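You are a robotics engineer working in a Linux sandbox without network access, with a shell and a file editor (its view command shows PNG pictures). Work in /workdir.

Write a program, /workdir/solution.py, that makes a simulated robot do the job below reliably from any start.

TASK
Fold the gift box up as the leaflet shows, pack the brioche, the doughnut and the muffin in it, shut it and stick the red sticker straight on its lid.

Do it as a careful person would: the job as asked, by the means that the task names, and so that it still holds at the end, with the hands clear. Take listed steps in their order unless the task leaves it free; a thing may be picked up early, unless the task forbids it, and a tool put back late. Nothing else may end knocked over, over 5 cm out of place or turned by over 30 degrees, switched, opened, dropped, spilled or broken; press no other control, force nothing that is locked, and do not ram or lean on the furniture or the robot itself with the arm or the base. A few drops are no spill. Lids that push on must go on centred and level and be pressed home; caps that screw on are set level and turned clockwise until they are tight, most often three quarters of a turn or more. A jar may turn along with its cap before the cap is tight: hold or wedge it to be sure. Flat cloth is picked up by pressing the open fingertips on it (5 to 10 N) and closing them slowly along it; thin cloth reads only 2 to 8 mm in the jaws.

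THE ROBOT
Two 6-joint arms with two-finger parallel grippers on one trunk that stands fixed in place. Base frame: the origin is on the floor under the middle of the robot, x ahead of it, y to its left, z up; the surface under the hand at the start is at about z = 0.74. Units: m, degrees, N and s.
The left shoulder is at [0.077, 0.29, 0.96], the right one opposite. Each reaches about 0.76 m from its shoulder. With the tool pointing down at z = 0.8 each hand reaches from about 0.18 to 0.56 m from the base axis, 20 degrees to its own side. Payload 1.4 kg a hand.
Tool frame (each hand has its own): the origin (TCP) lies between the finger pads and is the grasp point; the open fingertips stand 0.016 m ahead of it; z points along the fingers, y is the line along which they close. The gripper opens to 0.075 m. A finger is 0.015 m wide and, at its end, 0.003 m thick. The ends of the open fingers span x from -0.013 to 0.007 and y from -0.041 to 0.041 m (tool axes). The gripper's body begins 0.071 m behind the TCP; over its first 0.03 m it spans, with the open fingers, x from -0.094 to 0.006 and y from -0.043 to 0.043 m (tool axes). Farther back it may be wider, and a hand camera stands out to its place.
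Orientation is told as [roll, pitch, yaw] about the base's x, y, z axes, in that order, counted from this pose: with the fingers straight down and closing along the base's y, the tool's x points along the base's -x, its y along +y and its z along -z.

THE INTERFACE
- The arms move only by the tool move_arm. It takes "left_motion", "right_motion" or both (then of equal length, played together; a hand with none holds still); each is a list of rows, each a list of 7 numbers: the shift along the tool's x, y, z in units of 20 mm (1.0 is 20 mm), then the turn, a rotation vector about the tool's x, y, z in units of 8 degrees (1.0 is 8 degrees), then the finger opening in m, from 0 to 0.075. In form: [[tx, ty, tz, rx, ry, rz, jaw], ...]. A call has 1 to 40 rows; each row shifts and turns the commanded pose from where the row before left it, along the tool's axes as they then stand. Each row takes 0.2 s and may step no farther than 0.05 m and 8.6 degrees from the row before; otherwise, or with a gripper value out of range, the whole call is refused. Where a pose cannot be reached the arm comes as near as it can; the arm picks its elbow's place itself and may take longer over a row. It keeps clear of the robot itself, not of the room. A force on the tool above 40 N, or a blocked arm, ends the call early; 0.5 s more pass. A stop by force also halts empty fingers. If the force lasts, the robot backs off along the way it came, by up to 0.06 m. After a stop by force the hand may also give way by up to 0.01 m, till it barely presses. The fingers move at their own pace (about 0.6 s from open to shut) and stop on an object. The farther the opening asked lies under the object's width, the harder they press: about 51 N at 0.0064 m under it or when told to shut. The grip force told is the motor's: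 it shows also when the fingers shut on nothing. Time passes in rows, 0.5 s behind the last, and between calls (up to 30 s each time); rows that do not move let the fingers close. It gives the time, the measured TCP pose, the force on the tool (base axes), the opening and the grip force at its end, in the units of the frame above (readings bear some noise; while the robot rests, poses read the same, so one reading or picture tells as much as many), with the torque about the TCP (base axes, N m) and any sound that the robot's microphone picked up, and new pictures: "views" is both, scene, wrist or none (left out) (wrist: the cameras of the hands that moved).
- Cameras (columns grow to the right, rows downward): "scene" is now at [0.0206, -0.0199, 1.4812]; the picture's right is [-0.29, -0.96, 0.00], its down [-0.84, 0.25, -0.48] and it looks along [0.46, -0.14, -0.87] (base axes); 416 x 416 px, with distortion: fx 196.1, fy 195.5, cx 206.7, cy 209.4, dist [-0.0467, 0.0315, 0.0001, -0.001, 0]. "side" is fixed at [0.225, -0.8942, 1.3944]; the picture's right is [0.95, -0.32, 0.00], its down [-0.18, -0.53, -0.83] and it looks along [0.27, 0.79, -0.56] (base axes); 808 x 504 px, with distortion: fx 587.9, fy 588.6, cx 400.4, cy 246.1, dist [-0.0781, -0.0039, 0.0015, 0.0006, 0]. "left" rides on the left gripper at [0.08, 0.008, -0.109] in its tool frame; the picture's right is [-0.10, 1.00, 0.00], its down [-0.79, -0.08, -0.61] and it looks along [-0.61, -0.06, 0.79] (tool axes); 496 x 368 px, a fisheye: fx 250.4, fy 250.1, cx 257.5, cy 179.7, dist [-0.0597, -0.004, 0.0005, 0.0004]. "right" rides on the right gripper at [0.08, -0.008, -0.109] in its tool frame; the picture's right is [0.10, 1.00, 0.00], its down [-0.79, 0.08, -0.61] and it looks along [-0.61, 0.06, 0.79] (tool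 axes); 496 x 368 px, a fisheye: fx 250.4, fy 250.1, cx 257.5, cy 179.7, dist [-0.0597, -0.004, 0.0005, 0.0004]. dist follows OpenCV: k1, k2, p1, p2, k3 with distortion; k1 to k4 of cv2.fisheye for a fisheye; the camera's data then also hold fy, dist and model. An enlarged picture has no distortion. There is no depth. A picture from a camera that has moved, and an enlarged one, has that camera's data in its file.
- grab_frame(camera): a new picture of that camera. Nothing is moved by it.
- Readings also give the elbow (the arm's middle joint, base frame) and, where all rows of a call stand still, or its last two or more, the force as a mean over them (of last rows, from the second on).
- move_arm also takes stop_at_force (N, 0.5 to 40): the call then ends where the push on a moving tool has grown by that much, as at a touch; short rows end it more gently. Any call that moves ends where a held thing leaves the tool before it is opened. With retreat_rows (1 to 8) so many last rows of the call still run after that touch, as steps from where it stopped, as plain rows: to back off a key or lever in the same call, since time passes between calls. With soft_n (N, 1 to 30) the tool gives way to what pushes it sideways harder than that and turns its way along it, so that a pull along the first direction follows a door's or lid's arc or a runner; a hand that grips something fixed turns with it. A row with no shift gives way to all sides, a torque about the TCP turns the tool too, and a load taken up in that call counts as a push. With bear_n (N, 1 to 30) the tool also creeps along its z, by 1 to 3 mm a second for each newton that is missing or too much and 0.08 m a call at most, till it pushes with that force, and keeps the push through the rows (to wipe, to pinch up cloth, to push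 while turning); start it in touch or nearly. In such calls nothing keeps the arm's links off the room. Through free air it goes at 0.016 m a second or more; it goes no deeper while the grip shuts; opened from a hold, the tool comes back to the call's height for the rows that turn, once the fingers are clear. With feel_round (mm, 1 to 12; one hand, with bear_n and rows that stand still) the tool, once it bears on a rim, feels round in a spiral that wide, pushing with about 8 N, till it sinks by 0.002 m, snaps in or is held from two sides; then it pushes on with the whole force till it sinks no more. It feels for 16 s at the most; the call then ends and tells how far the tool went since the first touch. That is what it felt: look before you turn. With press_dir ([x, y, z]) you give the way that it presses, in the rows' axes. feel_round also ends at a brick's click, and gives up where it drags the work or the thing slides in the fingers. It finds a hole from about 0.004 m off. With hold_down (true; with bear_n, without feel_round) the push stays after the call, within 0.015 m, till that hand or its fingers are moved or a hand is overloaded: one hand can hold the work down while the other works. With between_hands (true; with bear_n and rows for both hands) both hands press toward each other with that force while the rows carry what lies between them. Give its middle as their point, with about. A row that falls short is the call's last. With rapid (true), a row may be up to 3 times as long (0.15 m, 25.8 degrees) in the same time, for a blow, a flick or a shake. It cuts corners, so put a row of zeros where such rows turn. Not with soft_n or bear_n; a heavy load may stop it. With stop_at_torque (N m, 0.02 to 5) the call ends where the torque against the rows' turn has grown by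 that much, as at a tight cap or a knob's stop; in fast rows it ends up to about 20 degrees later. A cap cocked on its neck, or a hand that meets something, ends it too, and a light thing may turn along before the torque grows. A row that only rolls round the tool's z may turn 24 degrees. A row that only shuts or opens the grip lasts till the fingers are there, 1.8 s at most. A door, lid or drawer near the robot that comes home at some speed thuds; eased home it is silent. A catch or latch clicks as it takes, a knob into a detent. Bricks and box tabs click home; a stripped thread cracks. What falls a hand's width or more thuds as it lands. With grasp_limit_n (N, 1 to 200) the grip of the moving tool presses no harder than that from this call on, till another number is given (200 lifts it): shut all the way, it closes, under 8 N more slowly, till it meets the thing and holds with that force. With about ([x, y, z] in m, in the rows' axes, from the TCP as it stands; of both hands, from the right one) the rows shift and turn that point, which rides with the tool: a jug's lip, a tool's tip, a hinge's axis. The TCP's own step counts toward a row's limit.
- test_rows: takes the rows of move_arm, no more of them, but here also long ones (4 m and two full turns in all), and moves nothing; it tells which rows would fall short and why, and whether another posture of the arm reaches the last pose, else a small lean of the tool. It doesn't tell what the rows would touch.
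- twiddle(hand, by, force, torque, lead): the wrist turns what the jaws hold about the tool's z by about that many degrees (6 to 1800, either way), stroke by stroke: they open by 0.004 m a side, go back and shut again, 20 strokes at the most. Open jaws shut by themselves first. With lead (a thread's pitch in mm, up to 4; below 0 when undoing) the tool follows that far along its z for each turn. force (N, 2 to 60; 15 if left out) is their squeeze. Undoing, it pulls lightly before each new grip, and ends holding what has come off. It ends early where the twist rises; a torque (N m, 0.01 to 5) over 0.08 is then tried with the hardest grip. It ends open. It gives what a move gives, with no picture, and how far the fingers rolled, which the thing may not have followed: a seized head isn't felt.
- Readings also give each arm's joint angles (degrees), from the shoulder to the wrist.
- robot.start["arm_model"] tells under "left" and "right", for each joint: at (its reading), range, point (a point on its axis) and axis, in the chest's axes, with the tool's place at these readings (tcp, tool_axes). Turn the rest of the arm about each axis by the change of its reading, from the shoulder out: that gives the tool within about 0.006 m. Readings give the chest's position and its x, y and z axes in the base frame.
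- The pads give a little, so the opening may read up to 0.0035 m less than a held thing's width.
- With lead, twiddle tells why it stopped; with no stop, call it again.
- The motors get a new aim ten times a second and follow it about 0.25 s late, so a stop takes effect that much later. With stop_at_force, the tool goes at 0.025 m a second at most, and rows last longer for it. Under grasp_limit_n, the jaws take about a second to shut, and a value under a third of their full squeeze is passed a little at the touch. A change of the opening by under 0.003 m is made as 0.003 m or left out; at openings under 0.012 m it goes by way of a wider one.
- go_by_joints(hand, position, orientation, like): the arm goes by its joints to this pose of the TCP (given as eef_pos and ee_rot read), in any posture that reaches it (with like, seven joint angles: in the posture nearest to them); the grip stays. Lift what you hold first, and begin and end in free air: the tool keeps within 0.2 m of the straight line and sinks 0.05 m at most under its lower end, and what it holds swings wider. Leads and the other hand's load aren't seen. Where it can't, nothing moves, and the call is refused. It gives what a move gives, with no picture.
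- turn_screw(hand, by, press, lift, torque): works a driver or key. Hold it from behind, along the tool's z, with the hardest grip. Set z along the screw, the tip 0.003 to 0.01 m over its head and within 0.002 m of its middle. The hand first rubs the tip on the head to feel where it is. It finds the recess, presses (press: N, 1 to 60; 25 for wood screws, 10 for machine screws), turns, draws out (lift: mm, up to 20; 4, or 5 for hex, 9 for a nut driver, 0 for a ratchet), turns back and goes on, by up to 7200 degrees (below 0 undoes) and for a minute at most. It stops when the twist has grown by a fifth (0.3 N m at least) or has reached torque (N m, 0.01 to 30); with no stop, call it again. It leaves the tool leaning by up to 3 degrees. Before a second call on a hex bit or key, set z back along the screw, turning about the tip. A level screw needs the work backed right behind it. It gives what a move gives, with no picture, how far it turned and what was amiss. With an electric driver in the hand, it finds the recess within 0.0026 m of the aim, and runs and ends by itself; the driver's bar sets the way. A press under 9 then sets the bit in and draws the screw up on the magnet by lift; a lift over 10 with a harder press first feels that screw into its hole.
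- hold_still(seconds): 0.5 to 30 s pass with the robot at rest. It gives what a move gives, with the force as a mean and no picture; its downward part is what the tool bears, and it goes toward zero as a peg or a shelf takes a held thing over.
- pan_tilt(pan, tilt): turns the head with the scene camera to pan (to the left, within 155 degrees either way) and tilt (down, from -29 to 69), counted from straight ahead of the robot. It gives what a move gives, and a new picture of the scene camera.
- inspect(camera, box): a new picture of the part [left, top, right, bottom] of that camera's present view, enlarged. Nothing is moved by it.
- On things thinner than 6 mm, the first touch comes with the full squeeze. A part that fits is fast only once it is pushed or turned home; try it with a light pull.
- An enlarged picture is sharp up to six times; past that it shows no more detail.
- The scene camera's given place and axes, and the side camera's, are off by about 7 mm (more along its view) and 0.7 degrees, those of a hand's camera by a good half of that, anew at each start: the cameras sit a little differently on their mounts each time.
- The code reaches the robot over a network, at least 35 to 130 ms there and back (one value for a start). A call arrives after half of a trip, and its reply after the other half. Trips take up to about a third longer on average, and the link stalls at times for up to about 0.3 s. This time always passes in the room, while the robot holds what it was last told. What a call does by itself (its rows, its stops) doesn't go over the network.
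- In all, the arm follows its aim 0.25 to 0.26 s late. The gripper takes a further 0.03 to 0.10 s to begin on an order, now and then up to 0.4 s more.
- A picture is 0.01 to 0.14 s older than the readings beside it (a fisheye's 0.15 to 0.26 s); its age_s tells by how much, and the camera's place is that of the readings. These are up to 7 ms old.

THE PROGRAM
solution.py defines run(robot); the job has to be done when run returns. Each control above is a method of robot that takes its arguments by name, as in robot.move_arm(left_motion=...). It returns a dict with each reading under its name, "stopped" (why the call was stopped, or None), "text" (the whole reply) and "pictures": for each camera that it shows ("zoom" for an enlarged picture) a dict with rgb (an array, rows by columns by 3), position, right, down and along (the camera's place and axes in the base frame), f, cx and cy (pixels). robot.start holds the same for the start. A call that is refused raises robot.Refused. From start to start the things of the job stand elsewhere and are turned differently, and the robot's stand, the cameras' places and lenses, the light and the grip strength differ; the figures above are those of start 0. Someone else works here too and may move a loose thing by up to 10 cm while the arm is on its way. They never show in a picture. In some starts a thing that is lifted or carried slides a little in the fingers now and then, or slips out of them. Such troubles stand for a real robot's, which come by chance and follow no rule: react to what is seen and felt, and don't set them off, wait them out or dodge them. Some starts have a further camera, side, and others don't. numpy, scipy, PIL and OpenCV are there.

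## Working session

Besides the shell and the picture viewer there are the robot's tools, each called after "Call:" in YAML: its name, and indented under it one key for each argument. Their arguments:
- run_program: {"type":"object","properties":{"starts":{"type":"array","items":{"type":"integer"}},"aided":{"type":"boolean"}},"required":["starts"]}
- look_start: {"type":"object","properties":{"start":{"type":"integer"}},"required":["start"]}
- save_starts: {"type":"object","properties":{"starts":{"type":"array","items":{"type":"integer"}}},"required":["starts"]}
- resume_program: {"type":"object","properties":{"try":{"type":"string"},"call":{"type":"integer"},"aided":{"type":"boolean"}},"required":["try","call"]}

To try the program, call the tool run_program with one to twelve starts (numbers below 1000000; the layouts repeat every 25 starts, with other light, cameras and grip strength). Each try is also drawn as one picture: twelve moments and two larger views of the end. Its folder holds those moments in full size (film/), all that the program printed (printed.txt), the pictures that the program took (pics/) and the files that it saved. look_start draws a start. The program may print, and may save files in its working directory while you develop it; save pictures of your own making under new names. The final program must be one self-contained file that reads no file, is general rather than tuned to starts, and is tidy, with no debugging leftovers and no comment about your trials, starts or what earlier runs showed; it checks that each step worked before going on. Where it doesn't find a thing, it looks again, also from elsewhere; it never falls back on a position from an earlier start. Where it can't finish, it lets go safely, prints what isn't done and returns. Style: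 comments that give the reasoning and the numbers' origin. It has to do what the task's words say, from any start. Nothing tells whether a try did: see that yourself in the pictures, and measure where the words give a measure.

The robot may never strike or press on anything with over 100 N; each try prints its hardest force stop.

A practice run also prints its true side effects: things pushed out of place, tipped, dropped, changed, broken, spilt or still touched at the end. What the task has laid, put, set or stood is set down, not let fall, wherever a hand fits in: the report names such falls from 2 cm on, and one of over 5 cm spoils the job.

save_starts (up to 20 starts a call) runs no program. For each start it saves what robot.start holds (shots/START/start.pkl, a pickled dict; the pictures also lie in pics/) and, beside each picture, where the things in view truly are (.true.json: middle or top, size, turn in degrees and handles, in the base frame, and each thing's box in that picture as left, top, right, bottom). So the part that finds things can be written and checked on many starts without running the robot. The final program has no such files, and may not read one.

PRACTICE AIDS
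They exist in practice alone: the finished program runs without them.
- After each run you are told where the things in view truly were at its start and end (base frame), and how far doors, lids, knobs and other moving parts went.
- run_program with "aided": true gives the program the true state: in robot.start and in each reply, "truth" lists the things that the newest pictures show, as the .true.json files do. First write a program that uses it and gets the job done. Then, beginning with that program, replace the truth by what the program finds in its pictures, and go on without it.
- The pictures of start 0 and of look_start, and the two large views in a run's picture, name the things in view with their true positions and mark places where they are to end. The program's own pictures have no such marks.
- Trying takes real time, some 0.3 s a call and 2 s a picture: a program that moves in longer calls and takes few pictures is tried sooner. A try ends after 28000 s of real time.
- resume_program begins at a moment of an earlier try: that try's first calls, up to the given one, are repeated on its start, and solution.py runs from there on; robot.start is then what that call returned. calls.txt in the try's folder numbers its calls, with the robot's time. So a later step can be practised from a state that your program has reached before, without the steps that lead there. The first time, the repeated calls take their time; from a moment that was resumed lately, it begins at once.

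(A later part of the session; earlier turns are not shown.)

```bash
cd /workdir && ls -la . src dev mock
```

```text
.:
total 104
drwxr-xr-x 10 agent agent  4096 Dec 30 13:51 .
drwxr-xr-x 22 root  root   4096 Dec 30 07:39 ..
drwxr-xr-x  2 agent agent  4096 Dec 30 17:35 __pycache__
drwxr-xr-x  2 agent agent  4096 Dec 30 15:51 dev
drwxr-xr-x  2 agent agent  4096 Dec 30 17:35 mock
drwxr-xr-x  2 agent agent  4096 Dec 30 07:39 pics
drwxr-xr-x 30 agent agent  4096 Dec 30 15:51 runs
drwxr-xr-x 27 agent agent  4096 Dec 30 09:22 shots
-rw-r--r--  1 agent agent 59580 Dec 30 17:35 solution.py
drwxr-xr-x  2 agent agent  4096 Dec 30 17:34 src
drwxr-xr-x  3 agent agent  4096 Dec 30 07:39 start0

dev:
total 1976
drwxr-xr-x  2 agent agent    4096 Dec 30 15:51 .
drwxr-xr-x 10 agent agent    4096 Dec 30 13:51 ..
-rw-r--r--  1 agent agent    1115 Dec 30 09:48 a1.py
-rw-r--r--  1 agent agent    1172 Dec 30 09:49 a2.py
-rw-r--r--  1 agent agent    1678 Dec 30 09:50 a3.py
-rw-r--r--  1 agent agent     683 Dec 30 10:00 a4.py
-rw-r--r--  1 agent agent    2774 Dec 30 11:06 a5.py
-rw-r--r--  1 agent agent     527 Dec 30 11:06 a6.py
-rw-r--r--  1 agent agent     993 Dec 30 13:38 a7.py
-rw-r--r--  1 agent agent    1360 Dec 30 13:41 a8.py
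-rw-r--r--  1 agent agent     528 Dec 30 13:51 a9.py
-rw-r--r--  1 agent agent    6182 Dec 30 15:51 aid.py
-rw-r--r--  1 agent agent 1531800 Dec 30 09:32 blank_rect.png
-rw-r--r--  1 agent agent    7908 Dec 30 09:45 boxmodel.py
-rw-r--r--  1 agent agent   13842 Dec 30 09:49 cal.pkl
-rw-r--r--  1 agent agent    1136 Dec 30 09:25 e1.py
-rw-r--r--  1 agent agent    2648 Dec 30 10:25 e10.py
-rw-r--r--  1 agent agent    2612 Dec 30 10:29 e11.py
-rw-r--r--  1 agent agent    1918 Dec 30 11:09 e12.py
-rw-r--r--  1 agent agent    1633 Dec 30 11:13 e13.py
-rw-r--r--  1 agent agent    1767 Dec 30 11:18 e14.py
-rw-r--r--  1 agent agent    2099 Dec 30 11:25 e15.py
-rw-r--r--  1 agent agent    2115 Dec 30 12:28 e16.py
-rw-r--r--  1 agent agent    1051 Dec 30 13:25 e17.py
-rw-r--r--  1 agent agent     156 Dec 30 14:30 e18.py
-rw-r--r--  1 agent agent     173 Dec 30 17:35 e19.py
-rw-r--r--  1 agent agent    1103 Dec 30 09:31 e2.py
-rw-r--r--  1 agent agent    1912 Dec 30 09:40 e3.py
-rw-r--r--  1 agent agent    1565 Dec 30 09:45 e4.py
-rw-r--r--  1 agent agent    1641 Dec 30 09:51 e5.py
-rw-r--r--  1 agent agent    1214 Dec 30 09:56 e6.py
-rw-r--r--  1 agent agent    1581 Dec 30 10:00 e7.py
-rw-r--r--  1 agent agent    1204 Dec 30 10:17 e8.py
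-rw-r--r--  1 agent agent    1685 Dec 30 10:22 e9.py
-rw-r--r--  1 agent agent    1087 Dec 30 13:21 ik.py
-rw-r--r--  1 agent agent    1515 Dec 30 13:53 lay.py
-rw-r--r--  1 agent agent     752 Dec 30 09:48 ld.py
-rwxr-xr-x  1 agent agent     108 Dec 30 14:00 lg.sh
-rw-r--r--  1 agent agent    3444 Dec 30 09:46 lib0.py
-rw-r--r--  1 agent agent    7142 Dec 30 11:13 lib1.py
-rw-r--r--  1 agent agent  293548 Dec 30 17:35 m.png
-rwxr-xr-x  1 agent agent     109 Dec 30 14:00 mk.sh
-rw-r--r--  1 agent agent     673 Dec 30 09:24 montage.py
-rw-r--r--  1 agent agent    1288 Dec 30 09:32 u.py

mock:
total 3764
drwxr-xr-x  2 agent agent   4096 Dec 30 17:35 .
drwxr-xr-x 10 agent agent   4096 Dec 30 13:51 ..
-rw-r--r--  1 agent agent 738923 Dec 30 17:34 ears.pkl
-rw-r--r--  1 agent agent    237 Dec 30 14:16 f2.py
-rw-r--r--  1 agent agent   1142 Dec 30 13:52 feas.py
-rw-r--r--  1 agent agent   3343 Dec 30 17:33 h.py
-rw-r--r--  1 agent agent 783100 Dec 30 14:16 s1.pkl
-rw-r--r--  1 agent agent 749506 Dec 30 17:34 s2.pkl
-rw-r--r--  1 agent agent 720613 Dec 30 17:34 s3.pkl
-rw-r--r--  1 agent agent 747763 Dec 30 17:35 s4.pkl
-rw-r--r--  1 agent agent  16897 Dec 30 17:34 sim.py
-rw-r--r--  1 agent agent  53225 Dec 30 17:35 sol.py
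-rw-r--r--  1 agent agent    337 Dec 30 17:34 t1.py
-rw-r--r--  1 agent agent    305 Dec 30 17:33 t2.py
-rw-r--r--  1 agent agent    256 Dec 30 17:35 t3.py

src:
total 76
drwxr-xr-x  2 agent agent  4096 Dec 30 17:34 .
drwxr-xr-x 10 agent agent  4096 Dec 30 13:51 ..
-rw-r--r--  1 agent agent  9193 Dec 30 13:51 a_geometry.py
-rw-r--r--  1 agent agent 10542 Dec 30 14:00 b_vision.py
-rw-r--r--  1 agent agent  9527 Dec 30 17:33 c_hand.py
-rw-r--r--  1 agent agent  2023 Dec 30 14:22 c_station.py
-rw-r--r--  1 agent agent  9581 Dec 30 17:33 d_fold.py
-rw-r--r--  1 agent agent  6632 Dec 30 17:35 d_sides.py
-rw-r--r--  1 agent agent  5727 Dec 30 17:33 e_job.py
```

```bash
cd /workdir && cat src/a_geometry.py src/b_vision.py
```

```text
import cv2
import numpy as np
from scipy.spatial import cKDTree
from scipy.spatial.transform import Rotation

TABLE = 0.74
U, V, W = np.eye(3)


class Trouble(Exception):
    """A step did not go as it should; the caller looks again and retries, or gives up."""


# ---------------------------------------------------------------- geometry

def vec(*values):
    return np.array(values, float)


def unit(v):
    v = np.asarray(v, float)
    return v / np.linalg.norm(v, axis=-1, keepdims=True)


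def sin(degrees):
    return np.sin(np.radians(degrees))


def cos(degrees):
    return np.cos(np.radians(degrees))


def turn(rotvec):
    return Rotation.from_rotvec(rotvec).as_matrix()


def rotvec(R):
    return Rotation.from_matrix(R).as_rotvec()


def rot(axis, degrees):
    return turn(unit(axis) * np.radians(degrees))


def heading(R):
    return np.degrees(np.arctan2(R[1, 0], R[0, 0]))


def wrap(degrees):
    return (degrees + 180) % 360 - 180


def tool(body, jaws):
    """Tool axes for a hand whose body lies in one direction and whose jaws close along another."""
    z = -unit(body)
    y = unit(jaws - z * np.dot(jaws, z))
    return np.stack([np.cross(y, z), y, z], 1)


# ---------------------------------------------------------------- the arms

# Lengths and ranges are those of robot.start["arm_model"]; side is +1 for left, -1 for right.
UPPER_ARM, FOREARM, WRIST, ELBOW_KINK = 0.264, 0.2522, 0.074, 13.76
TCP_FROM_WRIST = vec(0.044, 0, 0.1663)
# The elbow counts as at its end 10 degrees before the arm is straight.
JOINT_RANGE = np.array([[-148, 173], [-88, 118], [24, 175], [-88, 88], [2, 178], [-118, 118]])
# N m per radian: the torque that is read, over the lag of each joint behind its command.
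JOINT_STIFFNESS = vec(80, 80, 80, 10, 10, 10)


def joints(side, p, R):
    """Joint angles for TCP poses, nan where they are too far away."""
    x, y, z = R[..., 0], R[..., 1], R[..., 2]
    at = p - R @ TCP_FROM_WRIST - vec(0.06, 0.3 * side, 0.96)
    swing = np.arctan2(at[..., 1], at[..., 0])
    c, s = np.cos(swing), np.sin(swing)
    dip = np.arctan2(-z[..., 2], z[..., 0] * c + z[..., 1] * s)
    out = np.hypot(at[..., 0], at[..., 1]) - 0.02 - WRIST * np.cos(dip)
    up = at[..., 2] + WRIST * np.sin(dip)
    d = np.hypot(out, up)
    with np.errstate(invalid="ignore"):
        lift = np.arccos((UPPER_ARM**2 + d**2 - FOREARM**2) / (2 * UPPER_ARM * d))
        bend = np.arccos((d**2 - UPPER_ARM**2 - FOREARM**2) / (2 * UPPER_ARM * FOREARM))
        sideways = np.arcsin(z[..., 1] * c - z[..., 0] * s)
    shoulder = np.arctan2(out, up) - lift
    elbow = bend + np.radians(ELBOW_KINK)
    axis = np.stack([np.sin(dip) * c, np.sin(dip) * s, np.cos(dip)], -1)
    roll = np.arctan2(np.sum(axis * y, -1), -np.sum(axis * x, -1))
    return np.degrees(np.stack([-side * swing, shoulder, elbow, dip - shoulder - elbow + np.pi / 2,
                                np.pi / 2 + side * sideways, -side * roll], -1))


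def forward(side, q):
    """TCP positions, tool axes, and the places of elbow and wrist joints, for joint angles."""
    q1, q2, q3, q4, q5, q6 = np.moveaxis(np.asarray(q, float)[..., None], -2, 0)
    out = cos(q1) * U - side * sin(q1) * V
    across = np.cross(W, out)
    elbow = vec(0.06, 0.3 * side, 0.96) + (0.02 + UPPER_ARM * sin(q2)) * out + UPPER_ARM * cos(q2) * W
    slope, dip = q2 + q3 - ELBOW_KINK, q2 + q3 + q4 - 90
    knuckle = elbow + FOREARM * (sin(slope) * out + cos(slope) * W)
    ahead = cos(dip) * out - sin(dip) * W
    wrist = knuckle + WRIST * ahead
    z = sin(q5) * ahead - side * cos(q5) * across
    back = -sin(dip) * out - cos(dip) * W
    x = cos(q6) * back - side * sin(q6) * np.cross(z, back)
    R = np.stack([x, np.cross(z, x), z], -1)
    return wrist + R @ TCP_FROM_WRIST, R, (elbow, knuckle, wrist)


def jacobian(side, q):
    """Shift and turn of the TCP for a radian of each joint."""
    p, R, _ = forward(side, q + np.vstack([np.zeros(6), np.degrees(1e-4) * np.eye(6)]))
    return np.vstack([(p[1:] - p[0]).T, rotvec(R[1:] @ R[0].T).T]) / 1e-4


def joint_margin(q):
    margin = np.minimum(q - JOINT_RANGE[:, 0], JOINT_RANGE[:, 1] - q).min(-1)
    return np.nan_to_num(margin, nan=-99)


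def hand_balls(jaw):
    """Balls (x, y, z, radius in the tool's axes) that cover fingers, body, motor and camera."""
    finger = [(1, 2, 11, 5), (-3, 3, 0, 8), (-8, 4, -16, 12), (-8, 6, -40, 14), (-34, 6, -36, 14),
              (-58, 8, -48, 14), (-82, 8, -56, 14), (-8, 8, -62, 14)]
    balls = [(x, k * (jaw * 500 + y), z, r) for x, y, z, r in finger for k in (-1, 1)]
    balls += [(x, y, -86, 19) for x in (-10, -44, -78) for y in (-27, 0, 27)]
    balls += [(-44, 0, z, 34) for z in (-115, -140, -166)]
    balls += [(20, 0, -124, 14), (50, 0, -123, 12), (90, 0, -120, 26)]
    return np.array(balls) / 1000


def arm_balls(side, q, jaw):
    """Centres and radii of balls that cover the hand and the arm from the elbow on."""
    p, R, (elbow, knuckle, wrist) = forward(side, q)
    hand = hand_balls(jaw)
    centres = p[..., None, :] + np.einsum("...ij,nj->...ni", R, hand[:, :3])
    links = [knuckle + (wrist - knuckle) / 2]
    links += [knuckle + (elbow - knuckle) * k for k in np.linspace(0, 1, 6)]
    return np.concatenate([centres, np.stack(links, -2)], -2), np.r_[hand[:, 3], [0.04] * 7]


# ---------------------------------------------------------------- the blank

def blank_panels():
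    """Each panel's parent, hinge and outline, in mm on the flat blank: u runs from the middle of
    the base towards the lid, v to the left. The outlines were measured in enlarged pictures."""
    def whole(half):
        return half + [(u, -v) for u, v in half[::-1]]

    panels = {
        "base": (None, None, whole([(-52, 115.7), (52, 115.7)])),
        "front": ("base", (0, -52), whole([(-52, 113.9), (-108.2, 113.9), (-108.2, 10.8),
                                           (-102.8, 9.5), (-99, 5.6), (-97.3, 0.5)])),
        "back": ("base", (0, 52), whole([(52, 113.9), (107.8, 113.9)])),
        "lid": ("back", (0, 107.8), whole([(107.8, 108), (209.3, 108)])),
        "tuck": ("lid", (0, 209.3), whole([(209.3, 103.6), (239.2, 103.6), (245.8, 102.1),
                                           (253.3, 97.5), (258.4, 89.8), (260.2, 81)]))}
    ear = [(54.5, 113.5), (54.5, 158.7), (58, 162), (91, 162), (105, 137), (106.5, 113.5)]
    wing = [(110.3, 107.7), (111.3, 116.3), (114.5, 123.3), (120, 131), (130.5, 141),
            (140.2, 148.2), (153.5, 155.8), (187.8, 155.8), (205.3, 107.7)]
    for side, s in SIDE_NAME.items():
        for name, parent, hinge, outline in (
                ("front_ear", "front", 113.5, [(-u, v) for u, v in ear]),
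                ("back_ear", "back", 113.5, ear),
                ("outer", "base", 115.7, [(-53, 115.7), (-53, 171.8), (53, 171.8), (53, 115.7)]),
                ("top", "outer" + s, 171.8, [(-50, 171.8), (-49.8, 176.4), (49.8, 176.4), (50, 171.8)]),
                ("inner", "top" + s, 176.4, [(-49.8, 176.4), (-47, 231.8), (47, 231.8), (49.8, 176.4)]),
                ("wing", "lid", 107.7, wing)):
            panels[name + s] = (parent, (1, side * hinge), [(u, side * v) for u, v in outline])
    return panels


SIDE_NAME = {1: "_left", -1: "_right"}
PANELS = blank_panels()
HINGES = list(PANELS)[1:]


def panel_mask(outline):
    """The panel on a grid of half millimetres, 275 mm each way from the middle of the base."""
    mask = np.zeros((1100, 1100), np.uint8)
    cv2.fillPoly(mask, [np.round((np.array(outline)[:, ::-1] + 275) * 2).astype(np.int32)], 1)
    return mask.astype(bool)


MASKS = {name: panel_mask(outline) for name, (_, _, outline) in PANELS.items()}
SURFACE = {name: (np.argwhere(mask[::12, ::12, None]) * 6 - vec(275, 275, 0)) / 1000
           for name, mask in MASKS.items()}


def panel_frames(angles):
    """For each panel, the turn and shift that take it from the flat blank to the folded box."""
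    frames = {"base": (np.eye(3), vec(0, 0, 0.00075))}
    for name in HINGES:
        parent, (axis, at), _ = PANELS[name]
        angle = angles.get(name, 0) * np.sign(at)
        R = np.eye(3)
        R[axis, axis] = R[2, 2] = cos(angle)
        R[2, axis], R[axis, 2] = sin(angle), -sin(angle)
        pivot = np.eye(3)[axis] * at / 1000
        parent_R, parent_t = frames[parent]
        frames[name] = (parent_R @ R, parent_t + parent_R @ (pivot - R @ pivot))
    return frames


class Box:
    """Where the box stands (R, p) and how far each hinge is folded."""

    def __init__(self, R, p, angles=()):
        self.R, self.p = R, p
        self.angles = {**dict.fromkeys(HINGES, 0.0), **dict(angles)}

    def world(self, mm):
        return self.p + np.asarray(mm) @ self.R.T / 1000

    def local(self, p):
        return (p - self.p) @ self.R * 1000

    def on(self, panel, u, v, lift=0, **angles):
        """Where a point of the flat blank is now, in mm in the box's axes."""
        R, t = panel_frames({**self.angles, **angles})[panel]
        return R @ vec(u, v, lift) + t * 1000

    def surface(self):
        frames = panel_frames(self.angles)
        points = np.vstack([SURFACE[name] @ R.T + t for name, (R, t) in frames.items()])
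        return self.world(points * 1000)


# ---------------------------------------------------------------- pictures

class View:
    """A picture and its camera; the columns of R are the picture's right, down and line of sight."""

    def __init__(self, picture):
        self.data, self.rgb = picture, picture["rgb"]
        self.p = vec(*picture["position"])
        self.R = np.stack([picture["right"], picture["down"], picture["along"]], 1).astype(float)
        self.focal = vec(picture["f"], picture.get("fy", picture["f"]))
        self.centre = vec(picture["cx"], picture["cy"])

    def move(self, R, t):
        self.p, self.R = R @ self.p + t, R @ self.R
        return self

    def project(self, points):
        d = (points - self.p) @ self.R
        flat, k = d[..., :2] / np.maximum(d[..., 2:], 1e-3), self.data.get("dist")
        if k is not None:
            r = np.linalg.norm(flat, axis=-1, keepdims=True) + 1e-9
            if self.data["model"] == "fisheye":
                angle = np.arctan(r)
                flat = flat * angle * np.polyval([*k[::-1], 1], angle**2) / r
            else:
                # The two tangential terms are under half a pixel and are left out.
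                flat = flat * np.polyval([k[4], k[1], k[0], 1], r**2)
        return flat * self.focal + self.centre

    def rays(self, pixels):
        """Directions through pixels of an enlarged picture, which has no distortion."""
        flat = (np.asarray(pixels, float) - self.centre) / self.focal
        return unit(np.concatenate([flat, np.ones_like(flat[..., :1])], -1) @ self.R.T)

    def on_level(self, pixels, z):
        rays = self.rays(pixels)
        return self.p + rays * (z - self.p[2]) / rays[..., 2:]

    def colours(self, points, image):
        pixels = self.project(points).astype(np.float32).reshape(len(points), -1, 2)
        found = cv2.remap(image, pixels[..., 0], pixels[..., 1], cv2.INTER_LINEAR)
        return found.reshape(points.shape[:-1] + image.shape[2:])


def is_pink(rgb):
    """Pink has more red than green, and, unlike wood or pastry, about as much blue as green."""
    r, g, b = np.moveaxis(rgb.astype(np.float32), -1, 0)
    tone = (r - g) / (r + g + 20)
    return (tone > 0.045) & (tone < 0.33) & (b > 0.82 * g)


def outline_samples():
    """Points every 4 mm along all panels' outlines: owner, place, direction and outward normal."""
    rows = []
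    for owner, (_, _, outline) in enumerate(PANELS.values()):
        corners = np.c_[outline, np.zeros(len(outline))] / 1000
        following = np.roll(corners, -1, 0)
        up = unit(np.cross(corners, following).sum(0))
        for a, b in zip(corners, following):
            count = int(np.linalg.norm(b - a) / 0.004 + 0.3)
            rows += [(owner, a + (b - a) * (k + 0.5) / count, unit(b - a), np.cross(unit(b - a), up))
                     for k in range(count)]
    return [np.array(column) for column in zip(*rows)]


def carried_by(hinge):
    """Which panels move when this hinge turns."""
    def hangs_on(name):
        return name is not None and (name == hinge or hangs_on(PANELS[name][0]))
    return np.array([hangs_on(name) for name in PANELS])


OWNER, EDGE_AT, EDGE_ALONG, EDGE_OUT = outline_samples()
CARRIED = {hinge: carried_by(hinge) for hinge in HINGES}


def placed_frames(box):
    frames = panel_frames(box.angles).values()
    return np.array([box.R @ R for R, _ in frames]), np.array([box.p + box.R @ t for _, t in frames])


def first_panel(frames, eye, rays):
    """The panel that each ray meets first, or -1."""
    nearest, who = np.full(len(rays), np.inf), np.full(len(rays), -1)
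    for index, (R, t, mask) in enumerate(zip(*frames, MASKS.values())):
        origin, d = (eye - t) @ R, rays @ R
        along = -origin[2] / np.where(np.abs(d[:, 2]) < 1e-9, 1e-9, d[:, 2])
        cell = np.clip(np.round((origin[:2] + along[:, None] * d[:, :2]) * 2000 + 550), 0, 1099).astype(int)
        hit = mask[cell[:, 0], cell[:, 1]] & (along > 0) & (along < nearest)
        nearest[hit], who[hit] = along[hit], index
    return who


def hidden(eye, points, balls):
    """Whether one of the balls lies between the eye and each point."""
    centres, radii = balls
    rays, offsets = unit(points - eye), centres - eye
    along = rays @ offsets.T
    miss = np.sum(offsets**2, 1) - along**2
    return ((miss < radii**2) & (along > 0.05) & (along < np.linalg.norm(points - eye, axis=1)[:, None])).any(1)


class Edges:
    """The box's edges that a camera should see, and how the picture changes across each."""

    def __init__(self, view, box, balls, reach, only=None):
        Rs, ts = frames = placed_frames(box)
        index = np.arange(len(OWNER)) if only is None else np.flatnonzero(only[OWNER])
        R = Rs[OWNER[index]]
        points = np.einsum("nij,nj->ni", R, EDGE_AT[index]) + ts[OWNER[index]]
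        sight = unit(points - view.p)
        across = unit(np.cross(sight, np.einsum("nij,nj->ni", R, EDGE_ALONG[index])) + 1e-12)
        facing = np.einsum("nij,nj,ni->n", R, EDGE_OUT[index], across)
        across *= np.sign(facing)[:, None]
        behind = first_panel(frames, view.p, points + 0.003 * across - view.p)
        seen = first_panel(frames, view.p, points - 0.0012 * across - view.p) == OWNER[index]
        # Two panels that lie nearly parallel are lit alike and show no edge between them.
        seen &= (behind < 0) | (np.abs(np.sum(Rs[behind][:, :, 2] * R[:, :, 2], 1)) < 0.97)
        pixel = view.project(points)
        seen &= (pixel > 4).all(1) & (pixel < np.array(view.rgb.shape[1::-1]) - 4).all(1)
        seen &= (np.abs(facing) > 0.15) & ~hidden(view.p, points, balls)
        self.index, self.points, self.across = index[seen], points[seen], across[seen]
        self.outline = behind[seen] < 0
        # The card is 1.5 mm thick, so its outline stands out from its middle plane.
        self.proud = 0.00075 * np.abs(np.sum(R[seen][:, :, 2] * self.across, 1))
        self.offsets = np.linspace(-1, 1, 61) * (reach + 0.004)
        self.strength = np.zeros((seen.sum(), 61))
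        if seen.any():
            self.measure(view, reach)

    def measure(self, view, reach):
        if not hasattr(view, "smooth"):
            view.smooth = cv2.GaussianBlur(view.rgb.astype(np.float32), (0, 0), 0.8)
        line = self.points[:, None] + (self.proud[:, None] + self.offsets)[..., None] * self.across[:, None]
        rgb = view.colours(line, view.smooth)
        pixel = np.median(np.linalg.norm(self.points - view.p, axis=1)) / view.focal[0]
        gap = int(np.clip(np.ceil(max(0.001, 1.8 * pixel) / (self.offsets[1] - self.offsets[0])), 1, 12))
        inside, outside = rgb[:, :-2 * gap], rgb[:, 2 * gap:]
        red = (inside[..., 0] - inside[..., 1]) - (outside[..., 0] - outside[..., 1])
        against_room = np.where(is_pink(outside), 0, np.maximum(red, 0) / (inside[..., 0] + 10))
        shade = np.abs(np.log((inside.sum(-1) + 10) / (outside.sum(-1) + 10)))
        against_card = np.where(is_pink(outside), np.maximum(shade - 0.02, 0), 0)
        step = np.where(self.outline[:, None], against_room, against_card) * is_pink(inside)
        self.strength[:, gap:-gap] = step
        self.strength[:, np.abs(self.offsets) > reach + 0.002] = 0
        self.gap = gap

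    def found(self, reach):
        """How far out each edge was found, and how much that is to be trusted."""
        best = (np.sqrt(self.strength) * np.exp(-0.5 * (self.offsets / reach)**2)).argmax(1)[:, None]
        window = np.clip(best + np.arange(-2 * self.gap, 2 * self.gap + 1), 0, 60)
        strength = np.take_along_axis(self.strength, window, 1)
        weight = np.maximum(strength - 0.5 * strength.max(1, keepdims=True), 0)
        offset = (weight * self.offsets[window]).sum(1) / (weight.sum(1) + 1e-9)
        return offset, np.minimum(strength.max(1) / 0.08, 1)


def fit_box(view, box, balls, pivot, doubt, hinges, reaches=(0.014, 0.008, 0.004, 0.0025, 0.0025)):
    """Fits the box to a picture. doubt is the covariance of its shift and turn about the pivot;
    hinges gives the spread of each angle in degrees. Returns the box, the shift and turn, the
    covariance of all that was fitted, and the share of the edges that were found in place."""
    names = list(hinges)
    prior = np.zeros((6 + len(names),) * 2)
    prior[:6, :6] = np.linalg.inv(doubt)
    prior[6:, 6:] = np.diag(1 / np.radians([hinges[name] for name in names])**2)
    x, fitted = np.zeros(len(prior)), box
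    for reach in reaches:
        edges = Edges(view, fitted, balls, reach)
        if len(edges.index) < 12:
            return box, np.zeros(6), np.linalg.inv(prior), 0
        offset, trust = edges.found(reach)
        target = edges.points + offset[:, None] * edges.across
        owner = OWNER[edges.index]
        for _ in range(4):
            Rs, ts = placed_frames(fitted)
            points = np.einsum("nij,nj->ni", Rs[owner], EDGE_AT[edges.index]) + ts[owner]
            miss = np.sum((points - target) * edges.across, 1)
            columns = [edges.across, np.cross(points - pivot, edges.across)]
            for name in names:
                k, (axis, at) = list(PANELS).index(name), PANELS[name][1]
                spin = Rs[k] @ np.cross(np.eye(3)[axis], W) * np.sign(at)
                motion = np.cross(spin, points - ts[k] - Rs[k][:, axis] * at / 1000)
                columns.append((np.sum(motion * edges.across, 1) * CARRIED[name][owner])[:, None])
            J = np.hstack(columns)
            # Neighbouring samples share their errors, hence 1.5 mm each though an edge is found to 0.3 mm.
            weight = trust / (1 + (miss / max(0.0008, reach / 4))**2) / 0.0015**2
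            information = prior + J.T @ (J * weight[:, None])
            x -= np.linalg.solve(information, J.T @ (weight * miss) + prior @ x)
            angles = {name: box.angles[name] + np.degrees(change) for name, change in zip(names, x[6:])}
            fitted = Box(turn(x[3:6]) @ box.R, pivot + x[:3] + turn(x[3:6]) @ (box.p - pivot), {**box.angles, **angles})
    share = np.mean(((trust > 0.3) & (np.abs(miss) < 0.0015))[edges.outline]) if edges.outline.any() else 0
    return fitted, x[:6], np.linalg.inv(information), share


def scan_hinge(view, box, balls, name, angles):
    """The angle at which the edges that hang on this hinge match the picture best."""
    def score(angle):
        edges = Edges(view, Box(box.R, box.p, {**box.angles, name: angle}), balls, 0.002, CARRIED[name])
        return np.sum(np.minimum(edges.strength.max(1) / 0.08, 1) - 0.4)
    return max(angles, key=score)
```

```bash
cd /workdir && cat src/c_hand.py src/c_station.py src/e_job.py
```

```text
# ---------------------------------------------------------------- moving a hand

class Aim:
    """A true pose of the TCP, the opening, and the force and torque that the hand is to exert."""

    def __init__(self, p, R, jaw, wrench=np.zeros(6)):
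        self.p, self.R, self.jaw, self.wrench = p, R, jaw, wrench

    def moved(self, shift):
        return Aim(self.p + shift, self.R, self.jaw)

    def backed(self, distance):
        return self.moved(-distance * self.R[:, 2])

    def pushing(self, force):
        return Aim(self.p, self.R, self.jaw, np.r_[force, 0, 0, 0])

    def carried(self, box, moved_box):
        """The same hold on a box that has moved."""
        R = moved_box.R @ box.R.T
        return Aim(moved_box.p + R @ (self.p - box.p), R @ self.R, self.jaw)

    def opened(self, jaw):
        return Aim(self.p, self.R, jaw, self.wrench)


def fingertip(jaw, finger):
    """The end of the +y or -y finger's inner face (0: midway), in the tool's axes."""
    return vec(0.001, finger * jaw / 2, 0.016)


def aim(box, tip, R, jaw, finger=0, push=(0, 0, 0), at=None):
    """The aim that puts a fingertip at tip and pushes there (or at another point). Places and the
    opening are in mm, the push in N, all in the box's axes."""
    R, force = box.R @ R, box.R @ np.asarray(push, float)
    p = box.world(tip) - R @ fingertip(jaw / 1000, finger)
    lever = box.world(tip if at is None else at) - p
    return Aim(p, R, jaw / 1000, np.r_[force, np.cross(lever, force)])


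def between(p0, R0, p1, R1, step, degrees):
    """Evenly spaced poses from the first (left out) to the second."""
    swing = rotvec(R0.T @ R1)
    count = int(max(np.linalg.norm(p1 - p0) / step, np.degrees(np.linalg.norm(swing)) / degrees)) + 1
    return [(p0 + (p1 - p0) * k, R0 @ turn(swing * k)) for k in np.arange(1, count + 1) / count]


class Hand:
    """One arm. It makes up for the soft joints and for the gap between reading and truth."""

    def __init__(self, job, side):
        self.job, self.side = job, side
        self.name = SIDE_NAME[side][1:]
        self.command = self.reading()
        self.jaw = float(np.clip(self.width(), 0, 0.075))
        self.limit = 200
        self.lag = np.zeros(6)
        # What the camera has shown of the reading's error: six joint offsets, then a shift and turn.
        self.error = np.zeros(12)
        self.doubt = np.diag(np.r_[[0.02] * 6, [0.006] * 3, [0.012] * 3]**2)
        self.mount = np.eye(3), np.zeros(3)
        self.goal = Aim(*self.pose(), self.jaw)

    def value(self, key):
        return self.job.state[f"{self.name}_{key}"]

    def reading(self):
        R = Rotation.from_euler("xyz", self.value("ee_rot"), degrees=True).as_matrix()
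        return vec(*self.value("eef_pos")), R @ np.diag([-1, 1, -1])

    def q(self):
        return np.delete(self.value("joint angles"), 2)

    def width(self):
        return self.value("gripper_width")

    def force(self):
        return vec(*self.value("contact_force"))

    def error_map(self, q):
        return np.hstack([jacobian(self.side, q), np.eye(6)])

    def pose(self):
        p, R = self.reading()
        twist = self.error_map(self.q()) @ self.error
        return p + twist[:3], turn(twist[3:]) @ R

    def tip(self, finger=0):
        """Where a fingertip is, in mm in the box's axes."""
        p, R = self.pose()
        return self.job.box.local(p + R @ fingertip(self.width(), finger))

    def joints_for(self, goal):
        """The joint readings at which the tool is truly at the goal."""
        q = joints(self.side, goal.p, goal.R)
        for _ in range(2):
            if np.isnan(q).any():
                break
            twist = self.error_map(q) @ self.error
            q = joints(self.side, goal.p - twist[:3], turn(-twist[3:]) @ goal.R)
        if joint_margin(q) < -8:
            raise Trouble(f"the {self.name} hand cannot reach")
        return q

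    def command_for(self, goal):
        q = self.joints_for(goal)
        spring = jacobian(self.side, q).T @ goal.wrench / JOINT_STIFFNESS
        return self.within_range(q + np.degrees(spring) + self.lag)

    def within_range(self, q):
        return forward(self.side, np.clip(q, JOINT_RANGE[:, 0] + [1, 1, -6, 1, 1, 1], JOINT_RANGE[:, 1] - 1))[:2]

    def rows_to(self, goal, step, degrees):
        """The rows from the present command to a goal, in a straight line as far as the joints allow."""
        poses = [self.command]
        for pose in between(*self.command, *self.command_for(goal), step, degrees):
            q = joints(self.side, *pose)
            poses += between(*poses[-1], *(self.within_range(q) if -50 < joint_margin(q) < 1 else pose), 0.049, 8.5)
        openings = np.linspace(self.jaw, goal.jaw, len(poses))[1:]
        self.command, self.jaw, self.goal = poses[-1], goal.jaw, goal
        return [[*(p1 - p) @ R / 0.02, *np.degrees(rotvec(R.T @ R1)) / 8, opening]
                for (p, R), (p1, R1), opening in zip(poses, poses[1:], openings)]

    def move(self, *goals, **manner):
        self.job.move({self: goals}, **manner)

    def restart(self):
        """After a call that ended early, the next rows count from where the hand is."""
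        self.command, self.lag = self.reading(), np.zeros(6)
        self.goal = Aim(*self.pose(), self.jaw)

    def grip(self, jaw, limit=200):
        """Moves the fingers alone and waits for them; the opening is in mm."""
        self.limit, self.jaw = limit, jaw / 1000
        self.goal = self.goal.opened(self.jaw)
        self.job.call("move_arm", grasp_limit_n=limit, **{self.name + "_motion": [[0] * 6 + [self.jaw]]})
        return self.width() * 1000

    def catch_up(self, held=(), most=1.5):
        """Adds to the coming commands what friction or a load keeps the joints from doing, up to
        so many degrees. What lies along a held direction is left alone. Returns the miss."""
        p, R = self.pose()
        miss = self.goal.p - p
        for direction in held:
            miss = miss - direction * (direction @ miss)
        change = np.linalg.solve(jacobian(self.side, self.q()), np.r_[miss, rotvec(self.goal.R @ R.T)])
        self.lag = np.clip(self.lag + np.degrees(change), -most, most)
        return np.linalg.norm(miss)

    def settle(self, held=(), most=1.5, tolerance=0.0015, rounds=3):
        for _ in range(rounds):
            if self.catch_up(held, most) < tolerance:
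                break
            self.move(self.goal)

    def travel(self, goal):
        """Goes by the joints to a goal in free air, by a detour where something is in the way."""
        self.lag = np.zeros(6)
        start, end = joints(self.side, *self.pose()), joints(self.side, goal.p, goal.R)
        if joint_margin(end) < -8:
            raise Trouble(f"the {self.name} hand cannot reach")
        start = self.q() if np.isnan(start).any() else start
        room, jaw = self.job.room(self), max(self.jaw, goal.jaw)

        def path(*stops):
            legs = []
            for a, b in zip(stops, stops[1:]):
                legs.append(np.linspace(a, b, int(np.abs(b - a).max() / 4) + 2)[1:])
            return np.vstack(legs)

        def risk(q):
            # Whatever is nearer than 25 mm counts, the more the nearer.
            return np.sum(np.maximum(0.025 - room.clearance(self.side, q, jaw), 0)**2) * 1e4

        def via(q, shift):
            p, R, _ = forward(self.side, q)
            return joints(self.side, p + shift, R)

        best = path(start, end)
        cost = risk(best) + 0.05 * len(best)
        if risk(best) > 0.3:
            shifts = [vec(x, self.side * y, z) for x in (0, -0.07) for y in (0, 0.08) for z in (0, 0.05, 0.11)]
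            starts, ends = [[v for v in (via(q, s) for s in shifts) if joint_margin(v) > -5] for q in (start, end)]
            for a in starts:
                for b in ends:
                    detour = path(start, a, b, end)
                    if 0.05 * len(detour) < cost and (total := risk(detour) + 0.05 * len(detour)) < cost:
                        best, cost = detour, total
        # Rows are thinned out to the longest that the robot takes, with some reserve.
        goals, last = [], self.pose()
        for p, R in zip(*forward(self.side, best)[:2]):
            if np.linalg.norm(p - last[0]) > 0.025 or np.linalg.norm(rotvec(last[1].T @ R)) > 0.07:
                goals.append(Aim(p, R, goal.jaw))
                last = p, R
        self.move(*goals, goal, step=0.048, degrees=8.4)


def plate_gap(points):
    """The plate under the shoulders ends at x = 0.15 and lies between z = 0.845 and 0.90."""
    outside = np.abs(points - vec(0, 0, 0.872)) - vec(0.15, 0.42, 0.028)
    return np.linalg.norm(np.maximum(outside, 0), axis=-1)


class Room:
    """What a hand must keep clear of: the table, the robot's own plate, and points on things."""

    def __init__(self, points, balls=None):
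        self.tree, self.balls = cKDTree(points), balls

    def clearance(self, side, q, jaw, table=True):
        centres, radii = arm_balls(side, q, jaw)
        centres = np.nan_to_num(centres)
        gap = self.tree.query(centres, distance_upper_bound=0.08)[0]
        if table:
            gap = np.minimum(gap, centres[..., 2] - TABLE)
        gap = np.minimum(gap, plate_gap(centres))
        if self.balls is not None:
            others, sizes = self.balls
            apart = np.linalg.norm(centres[..., None, :] - others, axis=-1) - sizes
            gap = np.minimum(gap, apart.min(-1))
        return (gap - radii).min(-1)


# ---------------------------------------------------------------- where on the table to work

ORIGIN = Box(np.eye(3), vec(0, 0, TABLE))


def ease(side, q, jaw, room):
    """The margin, in degrees, with which a hand takes postures. A millimetre of room counts as a degree."""
    margin = joint_margin(q)
    reached = margin > -8
    margin[reached] = np.minimum(margin[reached], room.clearance(side, q[reached], jaw, table=False) * 1000)
    return margin


def find_station(box, aims, outline, things, edge, turns=np.arange(-75, 76, 7.5)):
    """The place for the box, not far from where it is, at which the hands reach all the aims
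    with ease while the outline (mm, box's axes) is clear of things and the base is on the table.
    Returns the place and its cost."""
    x, y, angle = (a.ravel() for a in np.meshgrid(np.arange(0.27, 0.52, 0.01), np.arange(-0.2, 0.201, 0.015), turns))
    R = np.concatenate([turn(np.outer(np.radians(angle), W)), box.R[None]])
    p = np.vstack([np.c_[x, y, x * 0 + TABLE], box.p])
    margin, room = np.full(len(p), 18.0), Room(things)
    for side, goal in aims:
        good = margin > -8
        q = joints(side, p[good] + R[good] @ (goal.p - ORIGIN.p), R[good] @ goal.R)
        margin[good] = np.minimum(margin[good], ease(side, q, goal.jaw, room))
    R, p, margin = R[margin > -8], p[margin > -8], margin[margin > -8]
    if not len(p):
        return box, np.inf
    corners = p[:, None] + np.einsum("nij,kj->nki", R, [(u, v, 0) for u in (-0.052, 0.052) for v in (-0.116, 0.116)])
    overhang = np.maximum(edge + 0.01 - corners[..., 0].min(1), 0)
    gap = cKDTree(things[:, :2]).query((p[:, None] + np.einsum("nij,kj->nki", R, outline / 1000))[..., :2])[0].min(1)
    way = np.linalg.norm(p - box.p, axis=1) + 0.15 * np.linalg.norm(rotvec(R @ box.R.T), axis=1)
    cost = (18 - margin)**2 / 20 + (np.maximum(0.03 - gap, 0) * 1000)**2 / 30 + overhang * 400 + way * 15 + 4 * (way > 0)
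    best = np.argmin(cost)
    return Box(R[best], p[best], box.angles), cost[best]


# ---------------------------------------------------------------- the job

class Job(Folding, Sides):
    def __init__(self, robot):
        self.robot, self.state = robot, robot.start
        self.hands = {side: Hand(self, side) for side in (1, -1)}
        self.box, self.pastries, self.feeder = None, [], None

    def call(self, name, **arguments):
        reply = getattr(self.robot, name)(**arguments)
        if "left_eef_pos" in reply:
            self.state = reply
        return reply

    def move(self, goals, step=0.03, degrees=7.5, grip=None, wait=0):
        """Takes one hand or both through their goals, in step. grip limits the squeeze."""
        before = {hand: (hand.command, hand.jaw, hand.goal) for hand in goals}
        rows = {hand: [] for hand in goals}
        try:
            for stage in zip(*goals.values()):
                for hand, goal in zip(goals, stage):
                    rows[hand] += hand.rows_to(goal, step, degrees)
                count = max(map(len, rows.values()))
                for hand in goals:
                    rows[hand] += [[0] * 6 + [hand.jaw]] * (count - len(rows[hand]))
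        except Trouble:
            for hand in goals:
                hand.command, hand.jaw, hand.goal = before[hand]
            raise
        for hand in goals:
            hand.limit = grip or hand.limit
            rows[hand] += [[0] * 6 + [hand.jaw]] * wait
        for start in range(0, count + wait, 40):
            parts = {hand.name + "_motion": np.array(rows[hand][start:start + 40]).tolist() for hand in goals}
            reply = self.call("move_arm", grasp_limit_n=max(hand.limit for hand in goals), **parts)
            if reply["stopped"] or "out of reach" in reply["text"]:
                for hand in goals:
                    hand.restart()
                raise Trouble(f"an arm stopped: {reply['stopped'] or 'out of reach'}")

    def balls(self):
        """Both arms as balls, a little smaller than for keeping clear, to tell what they hide."""
        arms = [arm_balls(side, joints(side, *hand.pose()), hand.width()) for side, hand in self.hands.items()]
        return np.vstack([centres for centres, _ in arms]), np.hstack([radii for _, radii in arms])

    def hand_view(self, hand, crop=None):
        """A picture of the hand's camera, in the tool's axes."""
        if crop is None:
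            view = View(self.call("grab_frame", camera=hand.name)["pictures"][hand.name])
        else:
            view = View(self.call("inspect", camera=hand.name, box=[int(n) for n in crop])["pictures"]["zoom"])
        p, R = hand.reading()
        return view.move(R.T, -R.T @ p)

    def calibrate(self, hand):
        """Finds from the open fingertips, dark over the bright card, how the camera sits on the hand."""
        # The corner of each fingertip that stands out in the picture, in the tool's axes.
        tips = np.array([(0.0055, k * (hand.width() / 2 + 0.0015), 0.016) for k in (-1, 1)])
        column, row = self.hand_view(hand).project(tips.mean(0))
        view = self.hand_view(hand, (column - 100, row - 74, column + 100, row + 74))
        grey = cv2.GaussianBlur(view.rgb.max(2).astype(np.float32), (0, 0), 0.8)
        size, found = int(0.016 * view.focal[0] / 0.15), []
        for column, row in np.round(view.project(tips)).astype(int):
            left, top = max(0, column - size), max(0, row - size)
            patch = grey[top:row + int(1.5 * size), left:column + size]
            bright, dark = np.percentile(patch[:size // 3], 30), np.percentile(patch[-size // 2:], 15)
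            finger = (patch < min((bright + dark) / 2, 1.5 * dark + 15)).astype(np.uint8)
            _, labels, stats, _ = cv2.connectedComponentsWithStats(finger)
            rows, columns = np.nonzero(labels == 1 + np.argmax(stats[1:, 4]))
            found.append((left + columns[rows < rows.min() + size / 14].mean(), top + rows.min() - 0.5))
        rays, gap = view.rays(found), tips[1] - tips[0]
        normal = unit(np.cross(*rays))
        seen_gap = unit(gap - normal * (gap @ normal)) * np.linalg.norm(gap)
        depth = np.linalg.lstsq(np.c_[-rays[0], rays[1]], seen_gap, rcond=None)[0][0]
        R = turn(np.cross(unit(seen_gap), unit(gap)))
        hand.mount = R, tips[0] - R @ (view.p + depth * rays[0])

    def look(self, hand, *hinges):
        """Corrects where the hand is thought to be, and some hinges, by a picture of the box."""
        p, R = hand.pose()
        view = self.hand_view(hand).move(*hand.mount).move(R, p)
        H = hand.error_map(hand.q())
        doubt = hand.doubt + np.diag(np.r_[[0] * 6, [0.004] * 3, [0.01] * 3]**2)
        before = H @ doubt @ H.T
        spreads = {name: 10 if name in hinges else 2 for name in HINGES}
        box, twist, after, share = fit_box(view, self.box, self.balls(), p, before, spreads)
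        self.debug_look(hand, view, box, twist, after, share)
        if share < 0.3:
            raise Trouble(f"the {hand.name} camera does not find the box")
        gain = doubt @ H.T @ np.linalg.inv(before)
        hand.error = hand.error - gain @ twist
        hand.doubt = doubt - gain @ (before - after[:6, :6]) @ gain.T
        self.box.angles.update({name: box.angles[name] for name in hinges})

    def room(self, hand):
        other = self.hands[-hand.side]
        centres, radii = arm_balls(other.side, other.q(), other.jaw)
        # The robot refuses to bring its arms within some 15 mm of each other.
        return Room(np.vstack([self.box.surface(), self.obstacles()]), (centres, radii + 0.015))

    def park(self, hand):
        hand.travel(Aim(vec(0.29, 0.36 * hand.side, 0.95), tool(W - 0.3 * U, V), hand.jaw))

    def obstacles(self):
        return np.zeros((0, 3))
```

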